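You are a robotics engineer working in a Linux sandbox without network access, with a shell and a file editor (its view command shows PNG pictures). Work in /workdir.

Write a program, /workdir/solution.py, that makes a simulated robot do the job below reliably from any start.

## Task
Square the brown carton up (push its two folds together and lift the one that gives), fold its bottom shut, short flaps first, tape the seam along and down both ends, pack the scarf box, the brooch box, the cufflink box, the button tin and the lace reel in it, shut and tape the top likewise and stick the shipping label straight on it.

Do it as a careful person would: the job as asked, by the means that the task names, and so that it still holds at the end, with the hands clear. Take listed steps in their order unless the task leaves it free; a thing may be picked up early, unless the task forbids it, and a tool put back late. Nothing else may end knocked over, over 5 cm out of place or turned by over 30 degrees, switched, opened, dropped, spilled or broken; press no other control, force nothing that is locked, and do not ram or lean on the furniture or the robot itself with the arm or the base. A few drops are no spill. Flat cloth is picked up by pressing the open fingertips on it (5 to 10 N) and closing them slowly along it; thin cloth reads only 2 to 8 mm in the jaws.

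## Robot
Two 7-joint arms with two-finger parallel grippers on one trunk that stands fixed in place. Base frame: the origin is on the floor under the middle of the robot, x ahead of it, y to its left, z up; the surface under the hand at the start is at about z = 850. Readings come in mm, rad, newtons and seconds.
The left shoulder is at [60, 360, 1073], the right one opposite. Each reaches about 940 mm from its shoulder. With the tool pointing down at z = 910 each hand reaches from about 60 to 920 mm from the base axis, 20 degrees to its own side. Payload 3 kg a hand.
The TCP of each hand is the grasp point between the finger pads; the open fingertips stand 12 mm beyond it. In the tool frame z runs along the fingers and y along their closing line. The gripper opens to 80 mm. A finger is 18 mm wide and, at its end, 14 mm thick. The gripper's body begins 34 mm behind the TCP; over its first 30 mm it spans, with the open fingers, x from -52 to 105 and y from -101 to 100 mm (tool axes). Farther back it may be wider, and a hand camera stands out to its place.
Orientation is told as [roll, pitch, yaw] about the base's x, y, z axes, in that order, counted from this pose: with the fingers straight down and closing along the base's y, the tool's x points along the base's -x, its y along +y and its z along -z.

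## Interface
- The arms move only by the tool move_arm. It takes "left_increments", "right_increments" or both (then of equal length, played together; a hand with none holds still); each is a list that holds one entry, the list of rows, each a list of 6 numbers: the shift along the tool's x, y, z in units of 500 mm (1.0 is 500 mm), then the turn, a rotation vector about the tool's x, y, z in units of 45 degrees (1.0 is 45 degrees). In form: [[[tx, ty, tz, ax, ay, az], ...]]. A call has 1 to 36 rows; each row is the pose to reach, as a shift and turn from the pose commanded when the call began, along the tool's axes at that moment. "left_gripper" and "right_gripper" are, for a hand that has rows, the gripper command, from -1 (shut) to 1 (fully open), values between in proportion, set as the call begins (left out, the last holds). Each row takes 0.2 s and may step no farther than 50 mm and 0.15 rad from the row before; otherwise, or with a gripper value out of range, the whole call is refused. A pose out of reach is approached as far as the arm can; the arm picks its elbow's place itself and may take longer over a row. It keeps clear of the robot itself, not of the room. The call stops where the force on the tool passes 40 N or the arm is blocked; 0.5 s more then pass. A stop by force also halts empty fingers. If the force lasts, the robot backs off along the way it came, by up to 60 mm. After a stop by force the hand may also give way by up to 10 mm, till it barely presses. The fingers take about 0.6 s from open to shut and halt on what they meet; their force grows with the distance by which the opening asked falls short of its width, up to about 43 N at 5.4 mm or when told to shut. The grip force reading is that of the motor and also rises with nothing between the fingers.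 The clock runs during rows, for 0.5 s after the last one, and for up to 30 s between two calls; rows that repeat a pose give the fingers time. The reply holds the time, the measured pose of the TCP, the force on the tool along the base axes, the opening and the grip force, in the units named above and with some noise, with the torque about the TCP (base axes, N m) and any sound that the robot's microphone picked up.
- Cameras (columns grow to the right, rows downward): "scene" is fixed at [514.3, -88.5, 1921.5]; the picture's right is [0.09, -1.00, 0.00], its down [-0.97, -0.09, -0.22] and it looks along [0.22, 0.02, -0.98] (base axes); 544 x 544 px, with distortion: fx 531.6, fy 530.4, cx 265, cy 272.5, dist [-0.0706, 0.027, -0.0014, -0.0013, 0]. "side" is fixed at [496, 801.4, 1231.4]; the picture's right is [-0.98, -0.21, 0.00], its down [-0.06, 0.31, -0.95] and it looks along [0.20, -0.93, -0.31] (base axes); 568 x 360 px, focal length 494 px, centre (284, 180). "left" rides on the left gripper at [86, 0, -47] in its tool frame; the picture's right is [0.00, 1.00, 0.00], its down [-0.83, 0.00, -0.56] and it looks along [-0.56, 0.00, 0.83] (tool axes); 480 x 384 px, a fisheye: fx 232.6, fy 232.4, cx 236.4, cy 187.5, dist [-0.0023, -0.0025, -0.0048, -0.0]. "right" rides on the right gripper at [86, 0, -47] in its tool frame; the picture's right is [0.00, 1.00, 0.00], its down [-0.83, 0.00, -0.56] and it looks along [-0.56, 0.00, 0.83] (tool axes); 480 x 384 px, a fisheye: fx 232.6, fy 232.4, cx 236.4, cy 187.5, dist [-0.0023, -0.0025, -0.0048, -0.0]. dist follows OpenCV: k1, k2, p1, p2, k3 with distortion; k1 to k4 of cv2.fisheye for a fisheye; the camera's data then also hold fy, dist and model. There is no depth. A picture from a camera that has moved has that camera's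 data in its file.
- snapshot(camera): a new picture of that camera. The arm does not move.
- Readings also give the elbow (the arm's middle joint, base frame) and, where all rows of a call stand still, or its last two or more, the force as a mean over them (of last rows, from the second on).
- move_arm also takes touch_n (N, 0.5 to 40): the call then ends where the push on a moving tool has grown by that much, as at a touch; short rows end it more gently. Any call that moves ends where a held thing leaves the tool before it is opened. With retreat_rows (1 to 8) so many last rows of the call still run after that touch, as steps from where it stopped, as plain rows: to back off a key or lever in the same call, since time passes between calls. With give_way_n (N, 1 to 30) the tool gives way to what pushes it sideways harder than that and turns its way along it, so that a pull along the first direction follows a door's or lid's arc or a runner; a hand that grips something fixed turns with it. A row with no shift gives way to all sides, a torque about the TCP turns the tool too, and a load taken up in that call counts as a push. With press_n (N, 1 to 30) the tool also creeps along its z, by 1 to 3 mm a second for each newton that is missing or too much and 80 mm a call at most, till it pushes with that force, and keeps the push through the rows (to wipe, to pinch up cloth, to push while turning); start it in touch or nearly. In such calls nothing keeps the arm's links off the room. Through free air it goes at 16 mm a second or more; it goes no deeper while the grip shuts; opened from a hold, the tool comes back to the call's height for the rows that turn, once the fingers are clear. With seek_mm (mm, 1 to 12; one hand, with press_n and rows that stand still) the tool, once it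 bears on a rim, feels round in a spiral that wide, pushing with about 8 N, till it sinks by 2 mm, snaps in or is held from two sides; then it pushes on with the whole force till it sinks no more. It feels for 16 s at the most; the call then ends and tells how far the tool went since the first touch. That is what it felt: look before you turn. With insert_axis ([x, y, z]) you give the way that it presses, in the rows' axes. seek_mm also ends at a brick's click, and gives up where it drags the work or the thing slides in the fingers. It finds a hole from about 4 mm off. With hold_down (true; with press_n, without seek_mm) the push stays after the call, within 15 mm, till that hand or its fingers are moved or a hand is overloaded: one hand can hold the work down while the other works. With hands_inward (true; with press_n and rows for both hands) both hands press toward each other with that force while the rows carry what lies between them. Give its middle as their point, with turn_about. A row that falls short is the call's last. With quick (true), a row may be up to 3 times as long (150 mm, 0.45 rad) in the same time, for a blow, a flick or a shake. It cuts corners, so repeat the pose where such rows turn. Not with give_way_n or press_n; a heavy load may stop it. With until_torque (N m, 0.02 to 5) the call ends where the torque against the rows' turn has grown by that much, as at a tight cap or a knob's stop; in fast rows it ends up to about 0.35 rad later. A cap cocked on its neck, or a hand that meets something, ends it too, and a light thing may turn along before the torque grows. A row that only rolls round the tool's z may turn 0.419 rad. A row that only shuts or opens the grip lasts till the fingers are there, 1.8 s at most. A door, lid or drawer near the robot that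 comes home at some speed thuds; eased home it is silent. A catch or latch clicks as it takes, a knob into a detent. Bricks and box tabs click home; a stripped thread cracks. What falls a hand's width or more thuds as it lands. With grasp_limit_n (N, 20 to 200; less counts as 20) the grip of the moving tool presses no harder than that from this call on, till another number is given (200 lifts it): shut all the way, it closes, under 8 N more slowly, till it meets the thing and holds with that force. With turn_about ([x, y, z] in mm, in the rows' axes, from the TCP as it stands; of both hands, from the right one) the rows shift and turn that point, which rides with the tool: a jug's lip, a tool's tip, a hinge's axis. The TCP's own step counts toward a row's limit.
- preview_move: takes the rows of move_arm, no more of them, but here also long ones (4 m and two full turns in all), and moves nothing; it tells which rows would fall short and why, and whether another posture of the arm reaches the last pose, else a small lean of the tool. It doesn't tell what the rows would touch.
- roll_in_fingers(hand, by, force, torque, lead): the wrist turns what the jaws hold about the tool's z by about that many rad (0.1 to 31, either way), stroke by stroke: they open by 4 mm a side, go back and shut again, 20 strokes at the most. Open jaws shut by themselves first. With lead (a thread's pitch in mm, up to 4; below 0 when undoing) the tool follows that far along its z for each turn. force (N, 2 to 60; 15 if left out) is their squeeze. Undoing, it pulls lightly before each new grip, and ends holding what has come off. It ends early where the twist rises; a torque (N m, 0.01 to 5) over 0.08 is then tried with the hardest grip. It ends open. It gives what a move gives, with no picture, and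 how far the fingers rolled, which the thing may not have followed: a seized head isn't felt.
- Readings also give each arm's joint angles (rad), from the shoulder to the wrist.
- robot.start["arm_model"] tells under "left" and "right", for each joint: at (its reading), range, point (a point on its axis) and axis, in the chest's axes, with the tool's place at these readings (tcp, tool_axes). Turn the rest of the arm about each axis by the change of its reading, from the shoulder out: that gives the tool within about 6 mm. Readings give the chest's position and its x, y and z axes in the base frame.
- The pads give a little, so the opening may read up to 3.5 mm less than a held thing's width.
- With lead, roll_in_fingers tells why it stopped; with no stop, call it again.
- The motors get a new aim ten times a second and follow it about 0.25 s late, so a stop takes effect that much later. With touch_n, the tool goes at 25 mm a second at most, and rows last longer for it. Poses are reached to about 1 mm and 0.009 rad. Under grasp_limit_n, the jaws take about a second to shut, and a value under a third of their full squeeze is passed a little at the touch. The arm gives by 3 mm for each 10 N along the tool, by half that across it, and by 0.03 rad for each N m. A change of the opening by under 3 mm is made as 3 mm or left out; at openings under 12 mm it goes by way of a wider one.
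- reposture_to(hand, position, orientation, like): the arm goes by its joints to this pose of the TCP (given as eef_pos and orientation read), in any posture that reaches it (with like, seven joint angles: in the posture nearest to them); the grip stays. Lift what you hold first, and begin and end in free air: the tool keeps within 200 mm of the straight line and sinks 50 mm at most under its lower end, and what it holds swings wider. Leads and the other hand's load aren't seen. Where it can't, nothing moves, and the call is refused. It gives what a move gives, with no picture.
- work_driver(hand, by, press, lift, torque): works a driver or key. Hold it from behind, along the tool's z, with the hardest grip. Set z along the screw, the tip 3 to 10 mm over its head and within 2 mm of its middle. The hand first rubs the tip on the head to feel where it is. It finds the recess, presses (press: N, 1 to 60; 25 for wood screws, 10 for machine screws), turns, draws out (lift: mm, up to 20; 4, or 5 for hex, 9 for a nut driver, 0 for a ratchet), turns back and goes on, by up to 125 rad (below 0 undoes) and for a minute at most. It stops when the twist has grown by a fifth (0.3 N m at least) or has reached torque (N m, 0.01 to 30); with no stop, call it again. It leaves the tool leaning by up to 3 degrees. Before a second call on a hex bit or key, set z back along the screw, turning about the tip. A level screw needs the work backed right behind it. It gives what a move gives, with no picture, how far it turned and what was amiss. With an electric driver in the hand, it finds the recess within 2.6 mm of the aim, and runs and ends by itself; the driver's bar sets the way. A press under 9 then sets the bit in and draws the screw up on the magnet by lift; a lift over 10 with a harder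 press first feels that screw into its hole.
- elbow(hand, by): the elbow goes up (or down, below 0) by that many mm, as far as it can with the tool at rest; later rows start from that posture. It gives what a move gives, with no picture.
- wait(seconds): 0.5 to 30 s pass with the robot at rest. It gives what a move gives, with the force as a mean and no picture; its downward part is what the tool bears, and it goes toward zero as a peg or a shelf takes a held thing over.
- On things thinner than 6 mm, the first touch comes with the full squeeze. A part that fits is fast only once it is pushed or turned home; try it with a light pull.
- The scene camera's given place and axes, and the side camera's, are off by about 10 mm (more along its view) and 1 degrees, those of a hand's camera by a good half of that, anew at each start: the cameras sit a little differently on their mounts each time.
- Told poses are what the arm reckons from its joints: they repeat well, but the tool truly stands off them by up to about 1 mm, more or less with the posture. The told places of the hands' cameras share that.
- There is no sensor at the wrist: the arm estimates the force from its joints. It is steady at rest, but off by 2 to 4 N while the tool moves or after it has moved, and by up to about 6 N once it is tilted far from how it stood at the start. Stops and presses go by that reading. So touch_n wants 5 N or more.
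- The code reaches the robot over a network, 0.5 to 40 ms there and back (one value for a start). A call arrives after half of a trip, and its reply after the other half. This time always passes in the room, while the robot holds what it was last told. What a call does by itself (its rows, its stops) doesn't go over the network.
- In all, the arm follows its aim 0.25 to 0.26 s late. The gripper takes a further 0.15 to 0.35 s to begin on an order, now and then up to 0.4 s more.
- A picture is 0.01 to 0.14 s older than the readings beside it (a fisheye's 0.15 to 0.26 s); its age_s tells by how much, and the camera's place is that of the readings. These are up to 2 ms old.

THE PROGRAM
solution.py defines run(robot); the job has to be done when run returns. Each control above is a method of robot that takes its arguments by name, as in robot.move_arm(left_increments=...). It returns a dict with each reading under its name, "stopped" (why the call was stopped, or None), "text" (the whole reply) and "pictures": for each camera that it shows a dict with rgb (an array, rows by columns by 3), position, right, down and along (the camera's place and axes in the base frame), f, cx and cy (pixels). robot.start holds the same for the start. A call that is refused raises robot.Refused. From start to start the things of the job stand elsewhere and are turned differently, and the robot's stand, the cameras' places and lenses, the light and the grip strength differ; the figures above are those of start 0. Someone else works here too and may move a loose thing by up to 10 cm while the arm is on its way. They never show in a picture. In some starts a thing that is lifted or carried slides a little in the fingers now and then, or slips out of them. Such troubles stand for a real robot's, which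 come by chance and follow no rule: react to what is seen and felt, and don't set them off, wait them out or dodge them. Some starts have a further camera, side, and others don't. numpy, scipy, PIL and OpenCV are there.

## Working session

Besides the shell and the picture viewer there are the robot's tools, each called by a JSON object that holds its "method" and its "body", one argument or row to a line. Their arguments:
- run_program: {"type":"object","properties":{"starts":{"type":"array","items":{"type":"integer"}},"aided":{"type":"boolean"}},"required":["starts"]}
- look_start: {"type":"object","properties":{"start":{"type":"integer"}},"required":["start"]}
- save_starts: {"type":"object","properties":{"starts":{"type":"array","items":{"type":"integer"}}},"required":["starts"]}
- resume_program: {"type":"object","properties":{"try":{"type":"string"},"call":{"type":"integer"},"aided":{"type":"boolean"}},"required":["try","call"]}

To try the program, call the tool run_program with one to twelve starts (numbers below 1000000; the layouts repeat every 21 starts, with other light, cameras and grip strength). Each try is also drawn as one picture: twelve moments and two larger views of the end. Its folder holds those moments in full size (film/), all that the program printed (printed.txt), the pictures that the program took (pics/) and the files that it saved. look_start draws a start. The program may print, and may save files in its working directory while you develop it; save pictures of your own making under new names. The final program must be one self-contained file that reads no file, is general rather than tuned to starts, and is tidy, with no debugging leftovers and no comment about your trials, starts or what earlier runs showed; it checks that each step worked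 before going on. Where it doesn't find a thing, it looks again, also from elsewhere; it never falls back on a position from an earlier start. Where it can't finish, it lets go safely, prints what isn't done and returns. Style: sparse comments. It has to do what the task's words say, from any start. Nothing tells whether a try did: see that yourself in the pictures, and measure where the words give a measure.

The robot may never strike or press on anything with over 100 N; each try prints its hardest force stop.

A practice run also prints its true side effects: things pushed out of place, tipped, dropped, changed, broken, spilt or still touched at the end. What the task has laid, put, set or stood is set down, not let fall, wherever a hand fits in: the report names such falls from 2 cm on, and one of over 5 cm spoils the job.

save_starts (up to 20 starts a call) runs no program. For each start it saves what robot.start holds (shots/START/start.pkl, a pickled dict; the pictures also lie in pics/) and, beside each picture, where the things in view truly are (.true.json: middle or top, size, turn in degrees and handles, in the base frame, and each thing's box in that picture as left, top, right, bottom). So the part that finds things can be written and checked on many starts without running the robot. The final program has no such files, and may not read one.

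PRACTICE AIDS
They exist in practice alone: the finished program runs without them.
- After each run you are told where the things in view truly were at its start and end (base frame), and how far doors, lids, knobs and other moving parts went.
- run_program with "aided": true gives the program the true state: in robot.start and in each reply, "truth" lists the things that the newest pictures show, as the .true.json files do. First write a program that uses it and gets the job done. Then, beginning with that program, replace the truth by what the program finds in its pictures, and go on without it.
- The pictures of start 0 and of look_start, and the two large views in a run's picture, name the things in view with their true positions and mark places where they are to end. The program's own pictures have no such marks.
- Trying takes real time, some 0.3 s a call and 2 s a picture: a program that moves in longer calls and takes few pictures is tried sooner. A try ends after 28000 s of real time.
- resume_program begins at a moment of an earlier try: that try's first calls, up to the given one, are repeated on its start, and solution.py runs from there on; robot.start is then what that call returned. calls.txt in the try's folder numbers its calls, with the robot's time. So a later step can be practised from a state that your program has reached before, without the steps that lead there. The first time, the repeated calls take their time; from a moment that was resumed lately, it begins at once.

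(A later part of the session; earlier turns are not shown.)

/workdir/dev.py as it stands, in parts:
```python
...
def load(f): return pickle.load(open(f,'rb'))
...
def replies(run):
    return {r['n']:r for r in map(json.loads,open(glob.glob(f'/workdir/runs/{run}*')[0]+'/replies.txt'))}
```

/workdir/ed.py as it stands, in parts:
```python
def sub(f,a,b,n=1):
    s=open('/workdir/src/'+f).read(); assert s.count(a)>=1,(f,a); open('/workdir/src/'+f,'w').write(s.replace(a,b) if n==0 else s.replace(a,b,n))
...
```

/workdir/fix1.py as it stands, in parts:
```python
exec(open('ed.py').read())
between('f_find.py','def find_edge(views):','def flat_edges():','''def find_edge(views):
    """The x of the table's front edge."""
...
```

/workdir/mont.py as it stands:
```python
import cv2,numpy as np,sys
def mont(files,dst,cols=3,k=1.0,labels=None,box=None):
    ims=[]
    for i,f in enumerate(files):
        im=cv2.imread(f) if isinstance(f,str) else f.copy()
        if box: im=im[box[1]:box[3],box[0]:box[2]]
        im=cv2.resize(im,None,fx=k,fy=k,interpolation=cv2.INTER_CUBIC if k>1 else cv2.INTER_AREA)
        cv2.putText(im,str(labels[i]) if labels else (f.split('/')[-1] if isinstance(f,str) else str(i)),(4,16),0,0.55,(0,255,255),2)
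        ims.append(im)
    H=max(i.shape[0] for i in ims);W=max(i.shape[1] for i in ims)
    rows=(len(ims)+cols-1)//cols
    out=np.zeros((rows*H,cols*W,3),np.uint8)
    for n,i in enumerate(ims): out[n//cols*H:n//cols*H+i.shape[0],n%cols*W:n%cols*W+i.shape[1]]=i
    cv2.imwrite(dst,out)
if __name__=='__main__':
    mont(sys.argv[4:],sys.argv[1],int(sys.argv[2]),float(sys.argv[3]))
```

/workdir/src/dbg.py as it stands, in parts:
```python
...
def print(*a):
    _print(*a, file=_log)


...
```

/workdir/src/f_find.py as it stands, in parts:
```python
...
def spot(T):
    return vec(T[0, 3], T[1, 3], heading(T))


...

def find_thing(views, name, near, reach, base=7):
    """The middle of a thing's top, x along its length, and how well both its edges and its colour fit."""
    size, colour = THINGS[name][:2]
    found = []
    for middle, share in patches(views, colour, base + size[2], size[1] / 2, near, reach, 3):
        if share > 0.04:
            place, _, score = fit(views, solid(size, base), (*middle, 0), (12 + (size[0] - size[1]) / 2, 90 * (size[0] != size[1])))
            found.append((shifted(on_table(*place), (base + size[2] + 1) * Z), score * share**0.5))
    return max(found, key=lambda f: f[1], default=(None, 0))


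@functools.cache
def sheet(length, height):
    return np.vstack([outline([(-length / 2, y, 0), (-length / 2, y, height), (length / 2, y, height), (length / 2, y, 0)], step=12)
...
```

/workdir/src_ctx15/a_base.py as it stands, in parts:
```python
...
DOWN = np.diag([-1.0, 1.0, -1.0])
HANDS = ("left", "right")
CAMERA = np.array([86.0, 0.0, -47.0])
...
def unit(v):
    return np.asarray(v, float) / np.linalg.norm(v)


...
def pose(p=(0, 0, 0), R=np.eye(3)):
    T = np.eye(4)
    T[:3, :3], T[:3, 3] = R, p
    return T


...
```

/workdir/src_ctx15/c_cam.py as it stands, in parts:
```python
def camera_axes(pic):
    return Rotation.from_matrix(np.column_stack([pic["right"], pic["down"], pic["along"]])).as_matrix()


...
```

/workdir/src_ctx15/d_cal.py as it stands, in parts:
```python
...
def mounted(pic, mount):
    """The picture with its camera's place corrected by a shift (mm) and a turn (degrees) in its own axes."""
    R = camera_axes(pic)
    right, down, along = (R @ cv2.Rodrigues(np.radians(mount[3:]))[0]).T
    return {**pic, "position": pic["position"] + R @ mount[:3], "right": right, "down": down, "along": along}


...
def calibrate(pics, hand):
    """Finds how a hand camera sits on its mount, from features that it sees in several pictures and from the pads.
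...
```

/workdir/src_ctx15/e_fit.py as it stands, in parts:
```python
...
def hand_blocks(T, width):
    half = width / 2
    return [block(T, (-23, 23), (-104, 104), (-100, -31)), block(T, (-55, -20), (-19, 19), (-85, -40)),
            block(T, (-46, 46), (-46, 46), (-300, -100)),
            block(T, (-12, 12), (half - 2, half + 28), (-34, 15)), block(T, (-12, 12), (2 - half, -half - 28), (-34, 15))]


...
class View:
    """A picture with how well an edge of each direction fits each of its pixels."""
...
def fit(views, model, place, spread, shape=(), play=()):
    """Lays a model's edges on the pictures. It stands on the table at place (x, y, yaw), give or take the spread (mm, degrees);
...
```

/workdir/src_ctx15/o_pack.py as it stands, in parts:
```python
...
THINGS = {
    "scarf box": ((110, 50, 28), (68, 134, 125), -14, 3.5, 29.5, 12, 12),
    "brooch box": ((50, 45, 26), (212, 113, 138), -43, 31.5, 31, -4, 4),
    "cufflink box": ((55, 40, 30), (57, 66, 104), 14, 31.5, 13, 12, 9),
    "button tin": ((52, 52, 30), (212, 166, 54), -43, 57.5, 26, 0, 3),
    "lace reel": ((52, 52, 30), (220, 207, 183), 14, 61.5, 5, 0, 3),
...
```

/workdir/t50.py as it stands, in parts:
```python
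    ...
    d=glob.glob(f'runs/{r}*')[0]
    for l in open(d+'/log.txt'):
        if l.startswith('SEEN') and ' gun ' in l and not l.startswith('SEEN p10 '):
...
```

View /workdir/v/a.png

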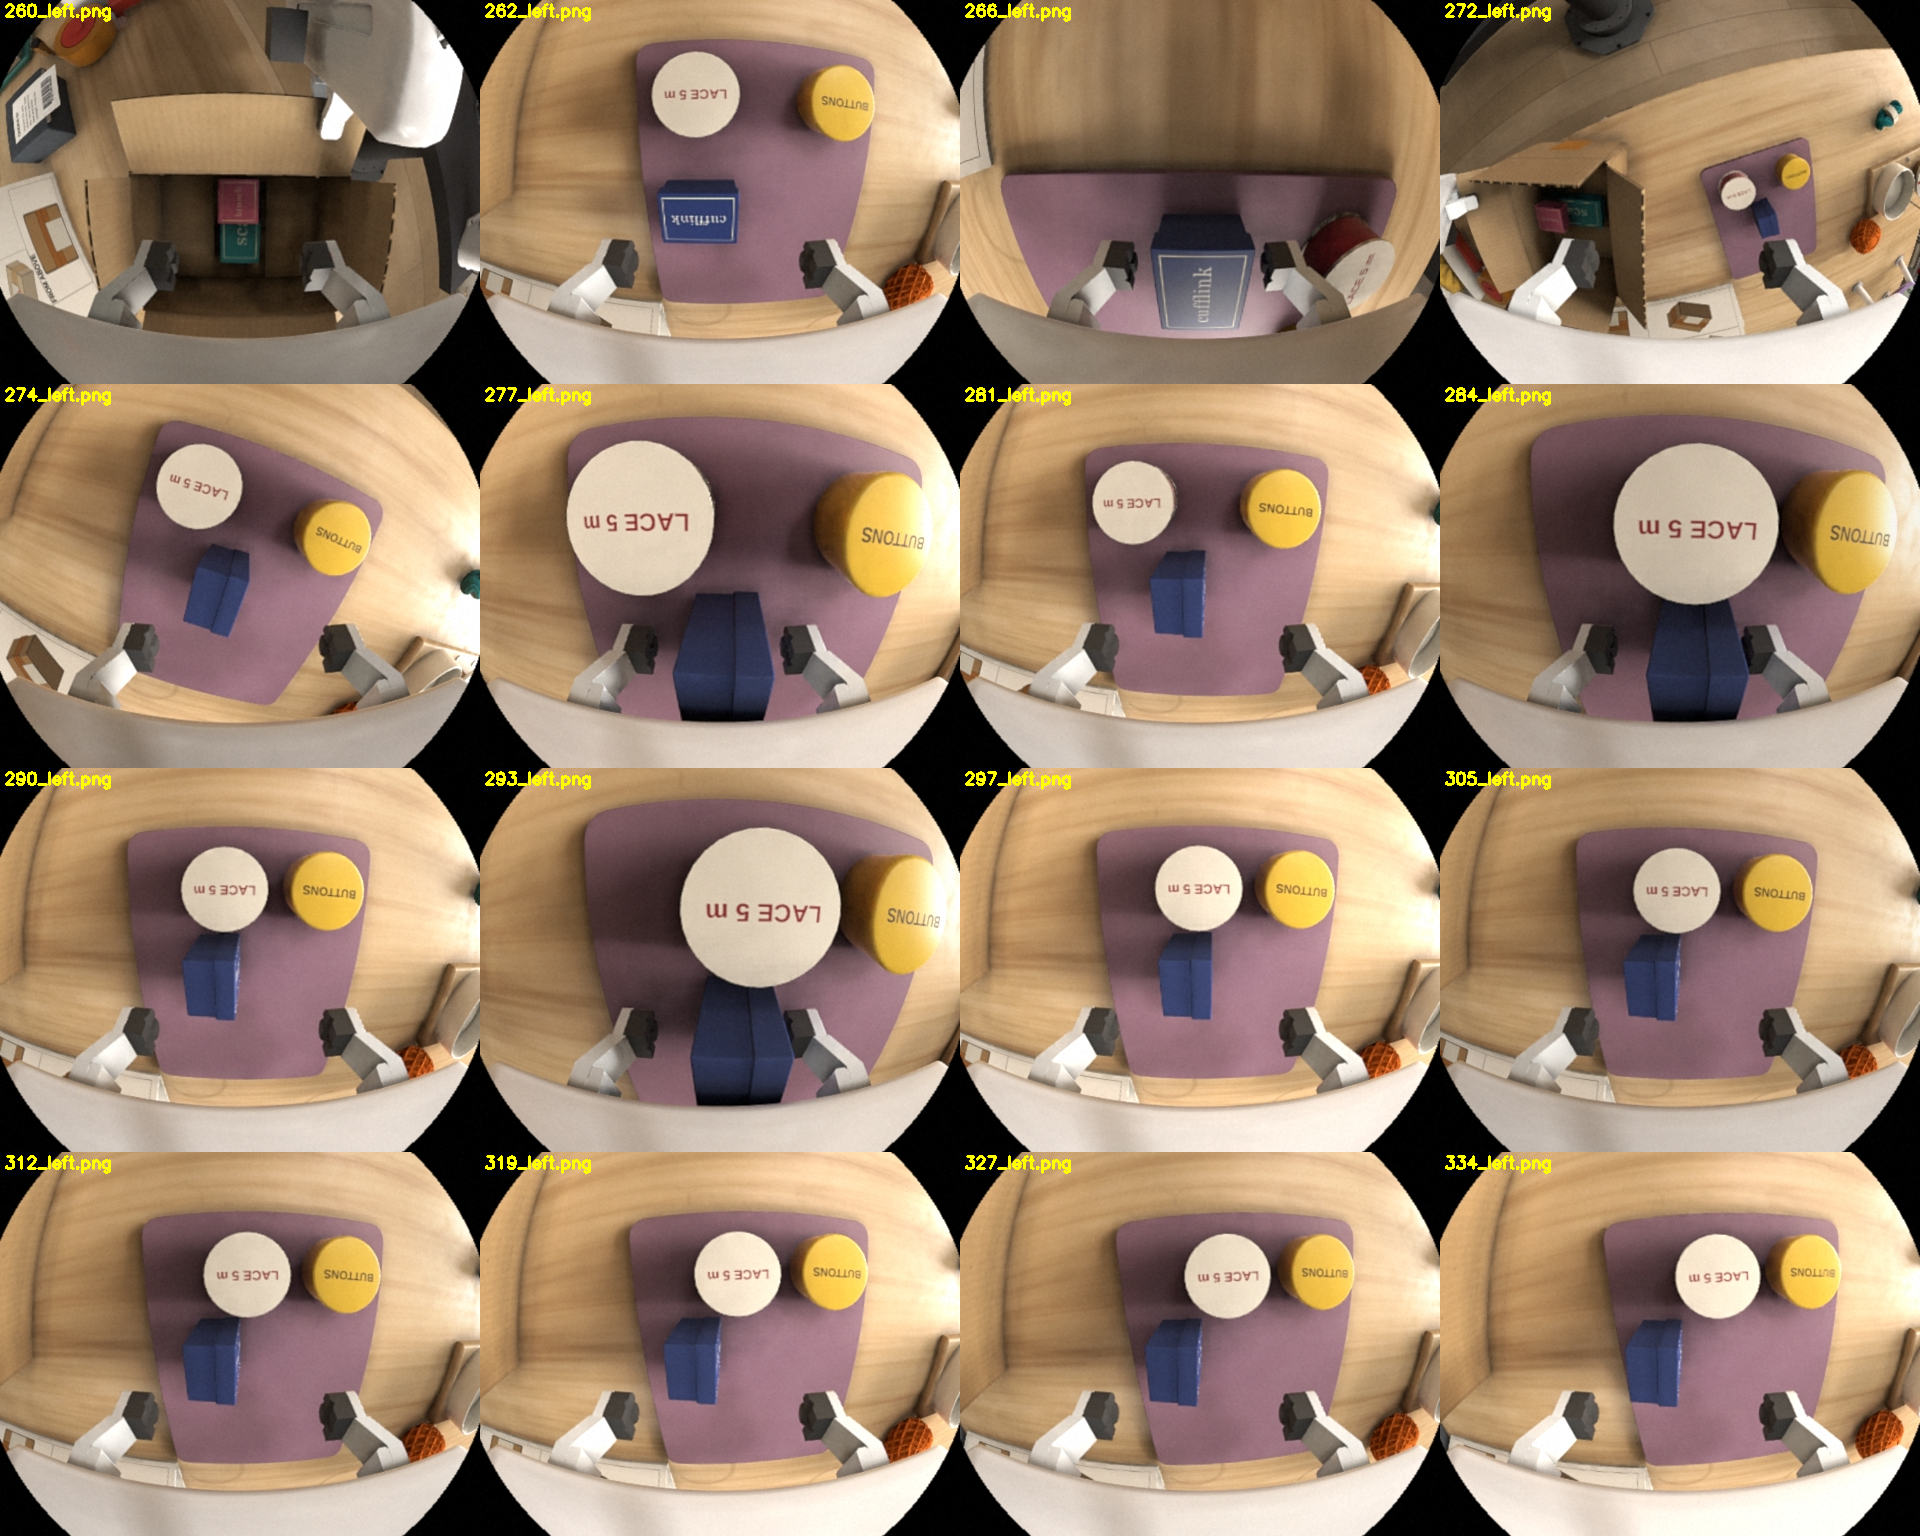

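```bash
cd /workdir; grep -l "left the tool" runs/0[6-9]*/log.txt | while read f; do grep -H "left the tool" $f | grep -v "tape_seam\|tape_end" | sed 's#runs/##; s#/log.txt##' | cut -c1-170; done; ls -d runs/0[7-9]*_start* | wc -l; for d in runs/081_* runs/088_*; do echo -n "${d#runs/}:$(ls $d/pics/*_left.png | wc -l)/$(ls $d/pics/*_right.png | wc -l) "; done
```

```text
072_start37:#213 470s pack:1101 |l [658 70 1075] F[1 -1 -1] w1.7 // heard: thud // stopped in row 20 (left hand): the held thing left the tool; the commanded pose is now 
072_start37:FAILED ['main:1384', 'fill:1225', 'pack:1101', 'go:171', 'move:165'] stopped in row 20 (left hand): the held thing left the tool; the commanded pose is now th
073_start27:#213 460s put_in:1156 |l [771 235 972] F[-2 -1 0] w0.0 // stopped in row 4 (left hand): the held thing left the tool; the commanded pose is now the measured o
073_start37:#202 438s put_in:1157 |l [680 289 1075] F[0 0 0] w26.4 // heard: thud // stopped in row 10 (left hand): the held thing left the tool; the commanded pose is no
074_start28:#254 526s put_in:1223 |l [800 257 990] F[0 0 0] w32.6 // heard: thud // stopped in row 4 (left hand): the held thing left the tool; the commanded pose is now 
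075_start32:#212 444s put_in:1227 |l [766 292 971] F[1 0 0] w0.0 // stopped in row 4 (left hand): the held thing left the tool; the commanded pose is now the measured one
075_start34:#218 461s put_in:1227 |l [734 247 987] F[1 0 2] w27.3 // stopped in row 4 (left hand): the held thing left the tool; the commanded pose is now the measured on
078_start42:#211 451s put_in:1257 |l [696 239 989] F[-2 0 2] w25.3 // stopped in row 4 (left hand): the held thing left the tool; the commanded pose is now the measured o
080_start51:#246 510s put_in:1264 |l [640 265 1074] F[2 0 -1] w27.8 // heard: thud, thud // stopped in row 6 (left hand): the held thing left the tool; the commanded pose
86
081_start58:34/22 081_start59:24/22 081_start60:27/24 081_start61:26/22 081_start62:26/23 081_start63:8/16 081_start64:24/22 081_start65:26/22 081_start66:24/22 081_start67:24/22 081_start68:24/22 081_start69:24/22 088_start70:24/29 088_start71:30/18 088_start72:24/29 088_start73:24/28 088_start74:24/28 088_start75:26/28 088_start76:24/28 088_start77:24/28 088_start78:26/28 088_start79:24/28 088_start80:26/28 088_start81:27/29 
```

```bash
cd /workdir && python3 mont.py v/a.png 6 0.66 $(ls runs/081_start58/pics/*_left.png | tail -24); grep -A8 "^#246" runs/080_start51/log.txt | cut -c1-240; python3 - <<'EOF'
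import json
for l in open('/workdir/runs/080_start51/replies.txt'):
    r=json.loads(l)
    if 243<=r['n']<=250: print(r['n'],r['where'],r['left_eef_pos'],[ (t['centre'],{k:v for k,v in t.items() if k not in('centre','name','box','boxes','size')}) for t in r.get('truth') or [] if t['name']=='button tin'])
EOF
```

```text
#246 510s put_in:1264 |l [640 265 1074] F[2 0 -1] w27.8 // heard: thud, thud // stopped in row 6 (left hand): the held thing left the tool; the commanded pose is now the measured one :: W90 t[-0 0 -51 -] at [671 -36 902] 157
#247 513s pack:1280 |l [641 264 1074] F[1 0 -1] w0.0 :: W90 t[-0 0 -51 -] at [671 -36 902] 157
#248 517s search:1211 |l [623 151 1120] F[1 0 0] w79.8 :: W90 t[-0 0 -51 -41] at [671 -37 902] 157
SEEN p36 thing button tin None err None score 0.00 cpu 0.1
SEEN p36 thing button tin None err None score 0.00 cpu 0.1
#250 520s search:1218 |l [655 -16 1099] F[2 -2 1] w79.8 // left hand out of reach, approached as far as the arm can: row 7 (row 7: the arm is stretched; short by 16.0 mm and 0.017 rad) :: W90 t[-0 0 -51 -41] at [671 -37 902] 157
#251 522s search:1218 |l [654 -17 1099] F[1 -1 1] w79.8 // left hand out of reach, approached as far as the arm can: row 1 (row 1: the arm is stretched; short by 15.0 mm and 0.017 rad) :: W90 t[-0 0 -50 -41] at [671 -37 902] 157
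#252 522s search:1218 |l [654 -17 1099] F[1 -1 1] w79.8 // left hand out of reach, approached as far as the arm can: row 1 (row 1: the arm is stretched; short by 14.0 mm and 0.017 rad) :: W90 t[-0 0 -50 -41] at [671 -37 902] 157
#254 526s search:1211 |l [659 330 1119] F[2 0 0] w79.8 :: W90 t[-0 0 -51 -] at [671 -37 902] 157
244 pick:1251 [723.4, 310.1, 879.6] [([719.0, 307.0, 873.0], {'yaw': -90.0, 'tilt': 0, 'foot_top_z': [858.0, 888.0]})]
245 put_in:1263 [694.2, 339.4, 989.0] [([690.0, 337.0, 982.0], {'yaw': -90.0, 'tilt': 0, 'foot_top_z': [967.0, 997.0]})]
246 put_in:1264 [640.3, 264.7, 1074.2] [([290.0, 150.0, 25.0], {'yaw': -96.0, 'tilt': 30, 'foot_top_z': [-6.0, 56.0]})]
247 pack:1280 [640.6, 264.5, 1074.3] [([228.0, 115.0, 25.0], {'yaw': -68.0, 'tilt': 88, 'foot_top_z': [-12.0, 62.0]})]
248 search:1211 [623.0, 150.7, 1120.0] [([228.0, 115.0, 25.0], {'yaw': -68.0, 'tilt': 88, 'foot_top_z': [-12.0, 62.0]})]
250 search:1218 [654.6, -15.9, 1098.8] [([228.0, 115.0, 25.0], {'yaw': -68.0, 'tilt': 88, 'foot_top_z': [-12.0, 62.0]})]
```

View /workdir/v/a.png

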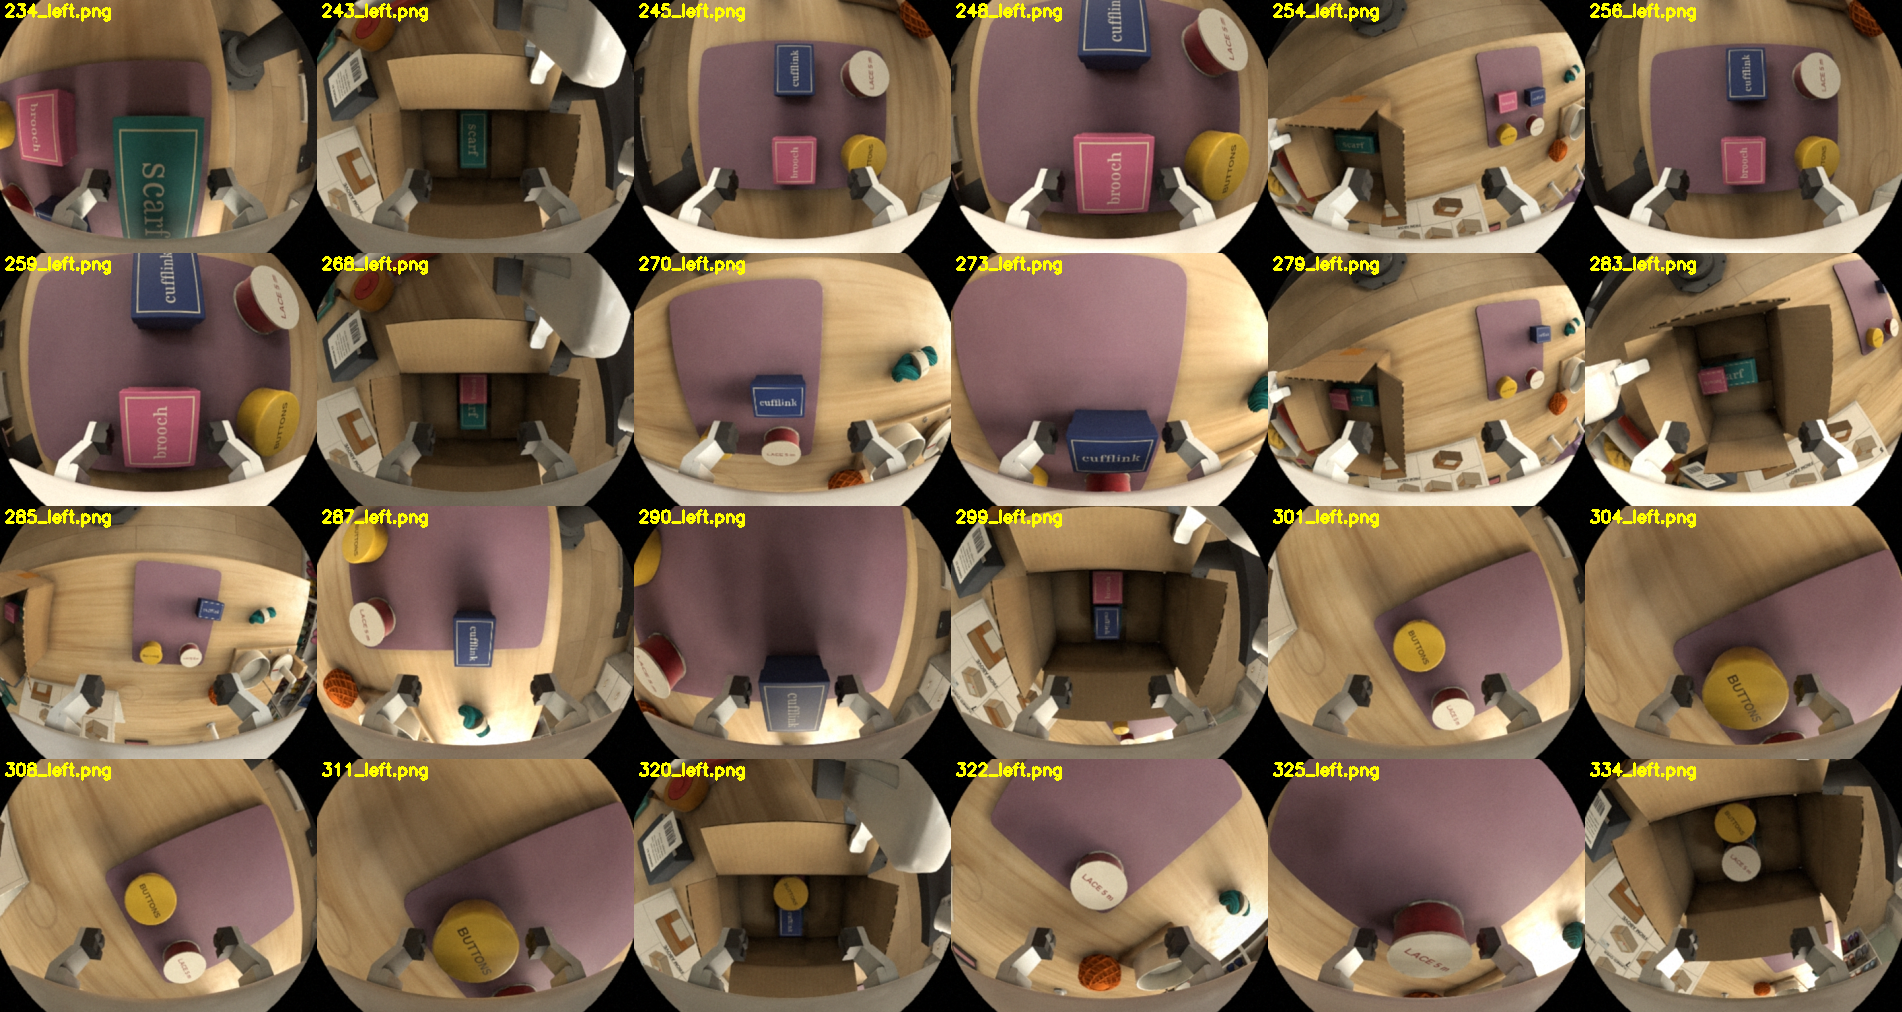

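```bash
cd /workdir && cp -r src src_ctx16 && cat > /tmp/edit2.py <<'EOF'
exec(open("ed.py").read())
f="f_find.py"
sub(f,'''def find_thing(views, name, near, reach, base=7):
    """The middle of a thing's top, x along its length, and how well both its edges and its colour fit."""
    size, colour = THINGS[name][:2]
    found = []
''','''def find_thing(views, name, near, reach, base=7, size=None):
    """The middle of a thing's top, x along its length, and how well both its edges and its colour fit."""
    size, colour, found = size or THINGS[name][0], THINGS[name][1], []
''')
sub(f,'''@functools.cache
def sheet''','''def find_fallen(views, name, near, reach, base):
    """Like find_thing, but a small box may also stand on a side or an end. Adds its size as it stands."""
    a, b, c = THINGS[name][0]
    sizes = [(a, b, c)] + [(a, c, b), (b, c, a)] * (b < a < 60)
    return max(((*find_thing(views, name, near, reach, base, size), size) for size in sizes), key=lambda f: f[1])


@functools.cache
def sheet''')
EOF
python3 /tmp/edit2.py; cat dev.py | head -40; grep -h "SEEN.*thing" runs/080_start49/log.txt | cut -c1-150
```

```text
import glob,pickle,json,sys
for _f in sorted(glob.glob("/workdir/src/[a-z]_*.py")): exec(compile(open(_f).read(),_f,"exec"))
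np.set_printoptions(precision=2, suppress=True, linewidth=200)
def start(i): return pickle.load(open(f'/workdir/shots/{i}/start.pkl','rb'))
def true(i):
    T={}
    for f in glob.glob(f'/workdir/shots/{i}/pics/*.true.json'):
        for t in json.load(open(f))['things']: T[t['name']]=t
    return T
S0=start(0)
CH={h:Chain(S0,h) for h in HANDS}
def load(f): return pickle.load(open(f,'rb'))
def iks(h,T,n=30,seed=0):
    rng=np.random.default_rng(seed);c=CH[h];out=[]
    for k in range(n):
        q0=c.zero if k==0 else rng.uniform(c.low,c.high)
        q,e=c.solve(T,q0,rounds=100)
        if e<1: out.append(q)
    return out
def pk(f): return load(f)['pic']
def tri(obs):
    A=np.zeros((3,3));b=np.zeros(3);L=[]
    for pic,px in obs:
        d=rays(pic,np.array(px,float));M=np.eye(3)-np.outer(d,d);A+=M;b+=M@pic['position'];L.append((M,pic['position']))
    p=np.linalg.solve(A,b)
    return p,[round(float(np.linalg.norm(M@(p-c))),1) for M,c in L]
def gridded(pic,T,xs,ys,k=4,step=10):
    X_=np.arange(xs[0],xs[1],1/k);Y_=np.arange(ys[1],ys[0],-1/k)
    im=plan_view(pic,T,X_,Y_)[:,:,::-1].copy()
    ov=im.copy()
    for x in range(int(np.ceil(xs[0]/step)*step),xs[1],step):
        c=int((x-xs[0])*k);cv2.line(ov,(c,0),(c,im.shape[0]),(255,255,0),1)
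    for y in range(int(np.ceil(ys[0]/step)*step),ys[1],step):
        c=int((ys[1]-y)*k);cv2.line(ov,(0,c),(im.shape[1],c),(255,255,0),1)
    im=cv2.addWeighted(im,.75,ov,.25,0)
    for x in range(int(np.ceil(xs[0]/step/2)*step*2),xs[1],step*2): cv2.putText(im,str(x),(int((x-xs[0])*k)-12,im.shape[0]-4),0,.4,(0,255,255),1)
    for y in range(int(np.ceil(ys[0]/step/2)*step*2),ys[1],step*2): cv2.putText(im,str(y),(0,int((ys[1]-y)*k)+4),0,.4,(0,255,255),1)
    return im
from mont import mont
def on_level(pic, px, z):
SEEN p10 thing scarf box [651.9 274.5 -90.9] err [0.5 1.1 0.1] score 0.32 cpu 1.1
SEEN p10 thing lace reel [818.5 319.5   0. ] err [  0.4   3.5 -89. ] score 0.38 cpu 0.3
SEEN p10 thing button tin [817.5 224.5   0. ] err [  1.5   2.5 -89. ] score 0.33 cpu 0.3
SEEN p10 thing brooch box [735.5 225.   89.4] err [1.  1.5 0.4] score 0.37 cpu 0.6
SEEN p10 thing cufflink box [738.  321.   88.5] err [ 1.   1.  -0.5] score 0.33 cpu 0.3
SEEN p25 thing scarf box [652.4 274.1 -90.9] err [0.1 0.6 0.1] score 0.36 cpu 0.2
SEEN p27 thing scarf box [667.2 -55.   68. ] err [-2.5  0.9  1. ] score 0.36 cpu 0.1
SEEN p28 thing brooch box [736.5 224.5 -90.3] err [0.5 0.5 0.7] score 0.45 cpu 0.2
SEEN p30 thing brooch box [656.7 -81.1  67.3] err [-1.5  0.8  0.3] score 0.23 cpu 0.1
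SEEN p31 thing cufflink box [738.5 320.5 -90.1] err [0.5 0.5 0.9] score 0.31 cpu 0.1
SEEN p33 thing cufflink box [679.5 -27.1 -25.3] err [ 0.8 -0.6 -2.3] score 0.25 cpu 0.1
SEEN p34 thing button tin [760. 224.   0.] err [ -0.6 -11.  -88. ] score 0.33 cpu 0.1
SEEN p35 thing button tin [748.  223.5   0. ] err [ -1.5   0.9 -88. ] score 0.35 cpu 0.1
SEEN p37 thing button tin [656.7 -80.1   0. ] err [-0.8  0.7 64. ] score 0.40 cpu 0.1
SEEN p38 thing lace reel [821.5 319.    0. ] err [ -0.    0.5 -89. ] score 0.41 cpu 0.1
SEEN p40 thing lace reel [676.5 -26.1   0. ] err [ 0.   0.5 75. ] score 0.48 cpu 0.1
```

```bash
cd /workdir && cat > t56.py <<'EOF'
exec(open("dev.py").read())
# stances fitted to the pick views of flat boxes, and to the toppled one of 088/71
def sizes(name):
    a,b,c=THINGS[name][0]; return [(a,b,c),(a,c,b),(b,c,a)]
def blocks(st): 
    out=[]
    for h in HANDS:
        T=pose(st[h+"_eef_pos"],Rotation.from_euler("xyz",st[h+"_orientation"]).as_matrix()@DOWN); out+=hand_blocks(T,st[h+"_grip_width"])
    return out
worst=[]
for d in sorted(glob.glob("runs/07[5-9]*_start*")+glob.glob("runs/080*")):
    for l in open(d+"/log.txt"):
        m=re.match(r"SEEN p(\d+) thing (brooch box|cufflink box) \[(.*?)\]",l)
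        if not m or int(m[1])<12: continue
        p=np.array(m[3].split(),float)
        if p[1]<60: continue
        try: k=load(f"{d}/p{int(m[1]):02d}_left.pkl")
        except FileNotFoundError: continue
        v=View(mounted(k['pic'],k['mount']),blocks(k['state']))
        s=[find_thing([v],m[2],p[:2],120,7,z)[1] for z in sizes(m[2])]
        worst.append((max(s[1:])/s[0],d[5:],m[1],m[2],np.round(s,2),round(k['pic']['position'][2])))
worst.sort(key=lambda w:-w[0]); print(len(worst))
for w in worst[:12]: print(round(w[0],2),*w[1:])
d="runs/088_start71/pics/"
def lp(f):
    j=json.load(open(f[:-3]+"json")); j={k:(np.array(v) if isinstance(v,list) else v) for k,v in j.items()}
    j["rgb"]=cv2.imread(f)[:,:,::-1].copy(); return j
fs=sorted(glob.glob(d+"*_left.png"))
pics=[lp(f) for f in fs[1:6]]
C=np.column_stack([(0,1,0),unit((-.83,0,-.56)),unit((-.56,0,.83))])
def hand(pic): R=camera_axes(pic)@C.T; return pose(pic['position']-R@CAMERA,R)
mount=calibrate(pics,hand(pics[-1])); print(mount)
for n in "262 272 274 281 290 297 334".split():
    pic=lp(d+n+"_left.png"); v=View(mounted(pic,mount),hand_blocks(hand(pic),80))
    print(n,[(None if T is None else spot(T).round(),round(s,2)) for T,s in (find_thing([v],"cufflink box",(780,200),120,7,z) for z in sizes("cufflink box"))])
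EOF
python3 t56.py
```

```text
88
1.29 080_start41 34 cufflink box [0.19 0.23 0.24] 1019
1.29 075_start34 32 brooch box [0.19 0.14 0.24] 957
1.26 078_start41 30 cufflink box [0.21 0.24 0.26] 1020
1.25 075_start34 29 brooch box [0.17 0.12 0.21] 957
1.17 078_start56 31 cufflink box [0.22 0.26 0.24] 1019
1.14 078_start56 29 cufflink box [0.22 0.26 0.24] 1019
1.14 080_start57 31 cufflink box [0.27 0.31 0.29] 1020
1.14 076_start39 31 cufflink box [0.21 0.23 0.24] 1019
1.13 075_start34 34 cufflink box [0.27 0.3  0.25] 1014
1.06 076_start56 29 cufflink box [0.22 0.22 0.23] 1019
1.04 075_start30 34 cufflink box [0.3  0.3  0.31] 1020
1.03 078_start44 32 cufflink box [0.32 0.27 0.32] 1019
[-1.51  7.15 -5.56 -0.62  0.06 -0.48]
262 [(array([802., 211., -89.]), np.float64(0.33)), (array([797., 206., -89.]), np.float64(0.26)), (array([788., 214., -89.]), np.float64(0.29))]
272 [(array([783., 246.,  19.]), np.float64(0.19)), (array([793., 248.,   4.]), np.float64(0.33)), (array([776., 244.,   3.]), np.float64(0.31))]
274 [(array([786., 242.,   3.]), np.float64(0.2)), (array([778., 241.,   1.]), np.float64(0.18)), (array([776., 242.,   1.]), np.float64(0.29))]
281 [(array([786., 238.,   1.]), np.float64(0.24)), (array([779., 242.,   1.]), np.float64(0.21)), (array([777., 242.,   1.]), np.float64(0.29))]
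290 [(array([784., 232.,   3.]), np.float64(0.2)), (array([779., 234.,   0.]), np.float64(0.24)), (array([776., 234.,  -1.]), np.float64(0.29))]
297 [(array([785., 230.,   2.]), np.float64(0.25)), (array([780., 235.,   1.]), np.float64(0.24)), (array([776., 234.,   0.]), np.float64(0.28))]
334 [(array([781., 191.,  -6.]), np.float64(0.27)), (array([774., 197.,  -7.]), np.float64(0.21)), (array([773., 198.,  -9.]), np.float64(0.25))]
```

```bash
cd /workdir && cat > t57.py <<'EOF'
src=open("t56.py").read()
exec(src[:src.index("worst=[]")]); exec(src[src.index('d="runs/088'):src.index('for n in "262')])
def V(n): pic=lp(d+n+"_left.png"); return View(mounted(pic,mount),hand_blocks(hand(pic),80))
for ns in ("272 274","272 281","272 274 277"):
    print(ns,[(None if T is None else spot(T).round(),round(float(s),2)) for T,s in (find_thing([V(n) for n in ns.split()],"cufflink box",(780,200),120,7,z) for z in sizes("cufflink box"))])
worst=[]
for d in sorted(glob.glob("runs/07[5-9]*_start*")+glob.glob("runs/080*")):
    seen=set()
    for l in open(d+"/log.txt"):
        m=re.match(r"SEEN p(\d+) thing (brooch box|cufflink box) \[(.*?)\]",l)
        if not m or int(m[1])<12 or m[2] in seen: continue
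        p=np.array(m[3].split(),float)
        if p[1]<60: continue
        seen.add(m[2])
        try: k=load(f"{d}/p{int(m[1]):02d}_left.pkl"); k0=load(f"{d}/p05_left.pkl")
        except FileNotFoundError: continue
        t=[[t['centre'] for t in q['truth'] if t['name']==m[2]] for q in (k,k0)]
        if not all(t) or np.linalg.norm(np.subtract(*t))>2: continue
        vs=[View(mounted(q['pic'],k['mount']),blocks(q['state'])) for q in (k,k0)]
        s=[find_thing(vs,m[2],p[:2],120,7,z)[1] for z in sizes(m[2])]
        worst.append((max(s[1:])/s[0],d[5:],m[1],m[2],np.round(s,2),round(k['pic']['position'][2])))
worst.sort(key=lambda w:-w[0]); print(len(worst))
for w in worst[:8]: print(round(w[0],2),*w[1:])
EOF
python3 t57.py
```

```text
[-1.51  7.15 -5.56 -0.62  0.06 -0.48]
272 274 [(array([782., 246.,  20.]), 0.16), (array([783., 246.,   4.]), 0.19), (array([776., 242.,   1.]), 0.28)]
272 281 [(array([793., 230., -88.]), 0.13), (array([779., 242.,   1.]), 0.18), (array([777., 243.,   1.]), 0.28)]
272 274 277 [(array([786., 244.,  12.]), 0.16), (array([785., 247.,   7.]), 0.2), (array([776., 242.,   1.]), 0.26)]
57
0.92 080_start41 34 cufflink box [0.17 0.16 0.11] 1019
0.86 080_start57 31 cufflink box [0.29 0.25 0.18] 1020
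0.86 076_start56 29 cufflink box [0.26 0.18 0.22] 1019
0.84 078_start41 30 cufflink box [0.2  0.17 0.12] 1020
0.81 078_start56 29 cufflink box [0.25 0.2  0.2 ] 1019
0.8 076_start39 31 cufflink box [0.23 0.18 0.14] 1019
0.79 075_start34 34 cufflink box [0.31 0.24 0.14] 1014
0.77 080_start51 31 cufflink box [0.29 0.22 0.15] 1019
```

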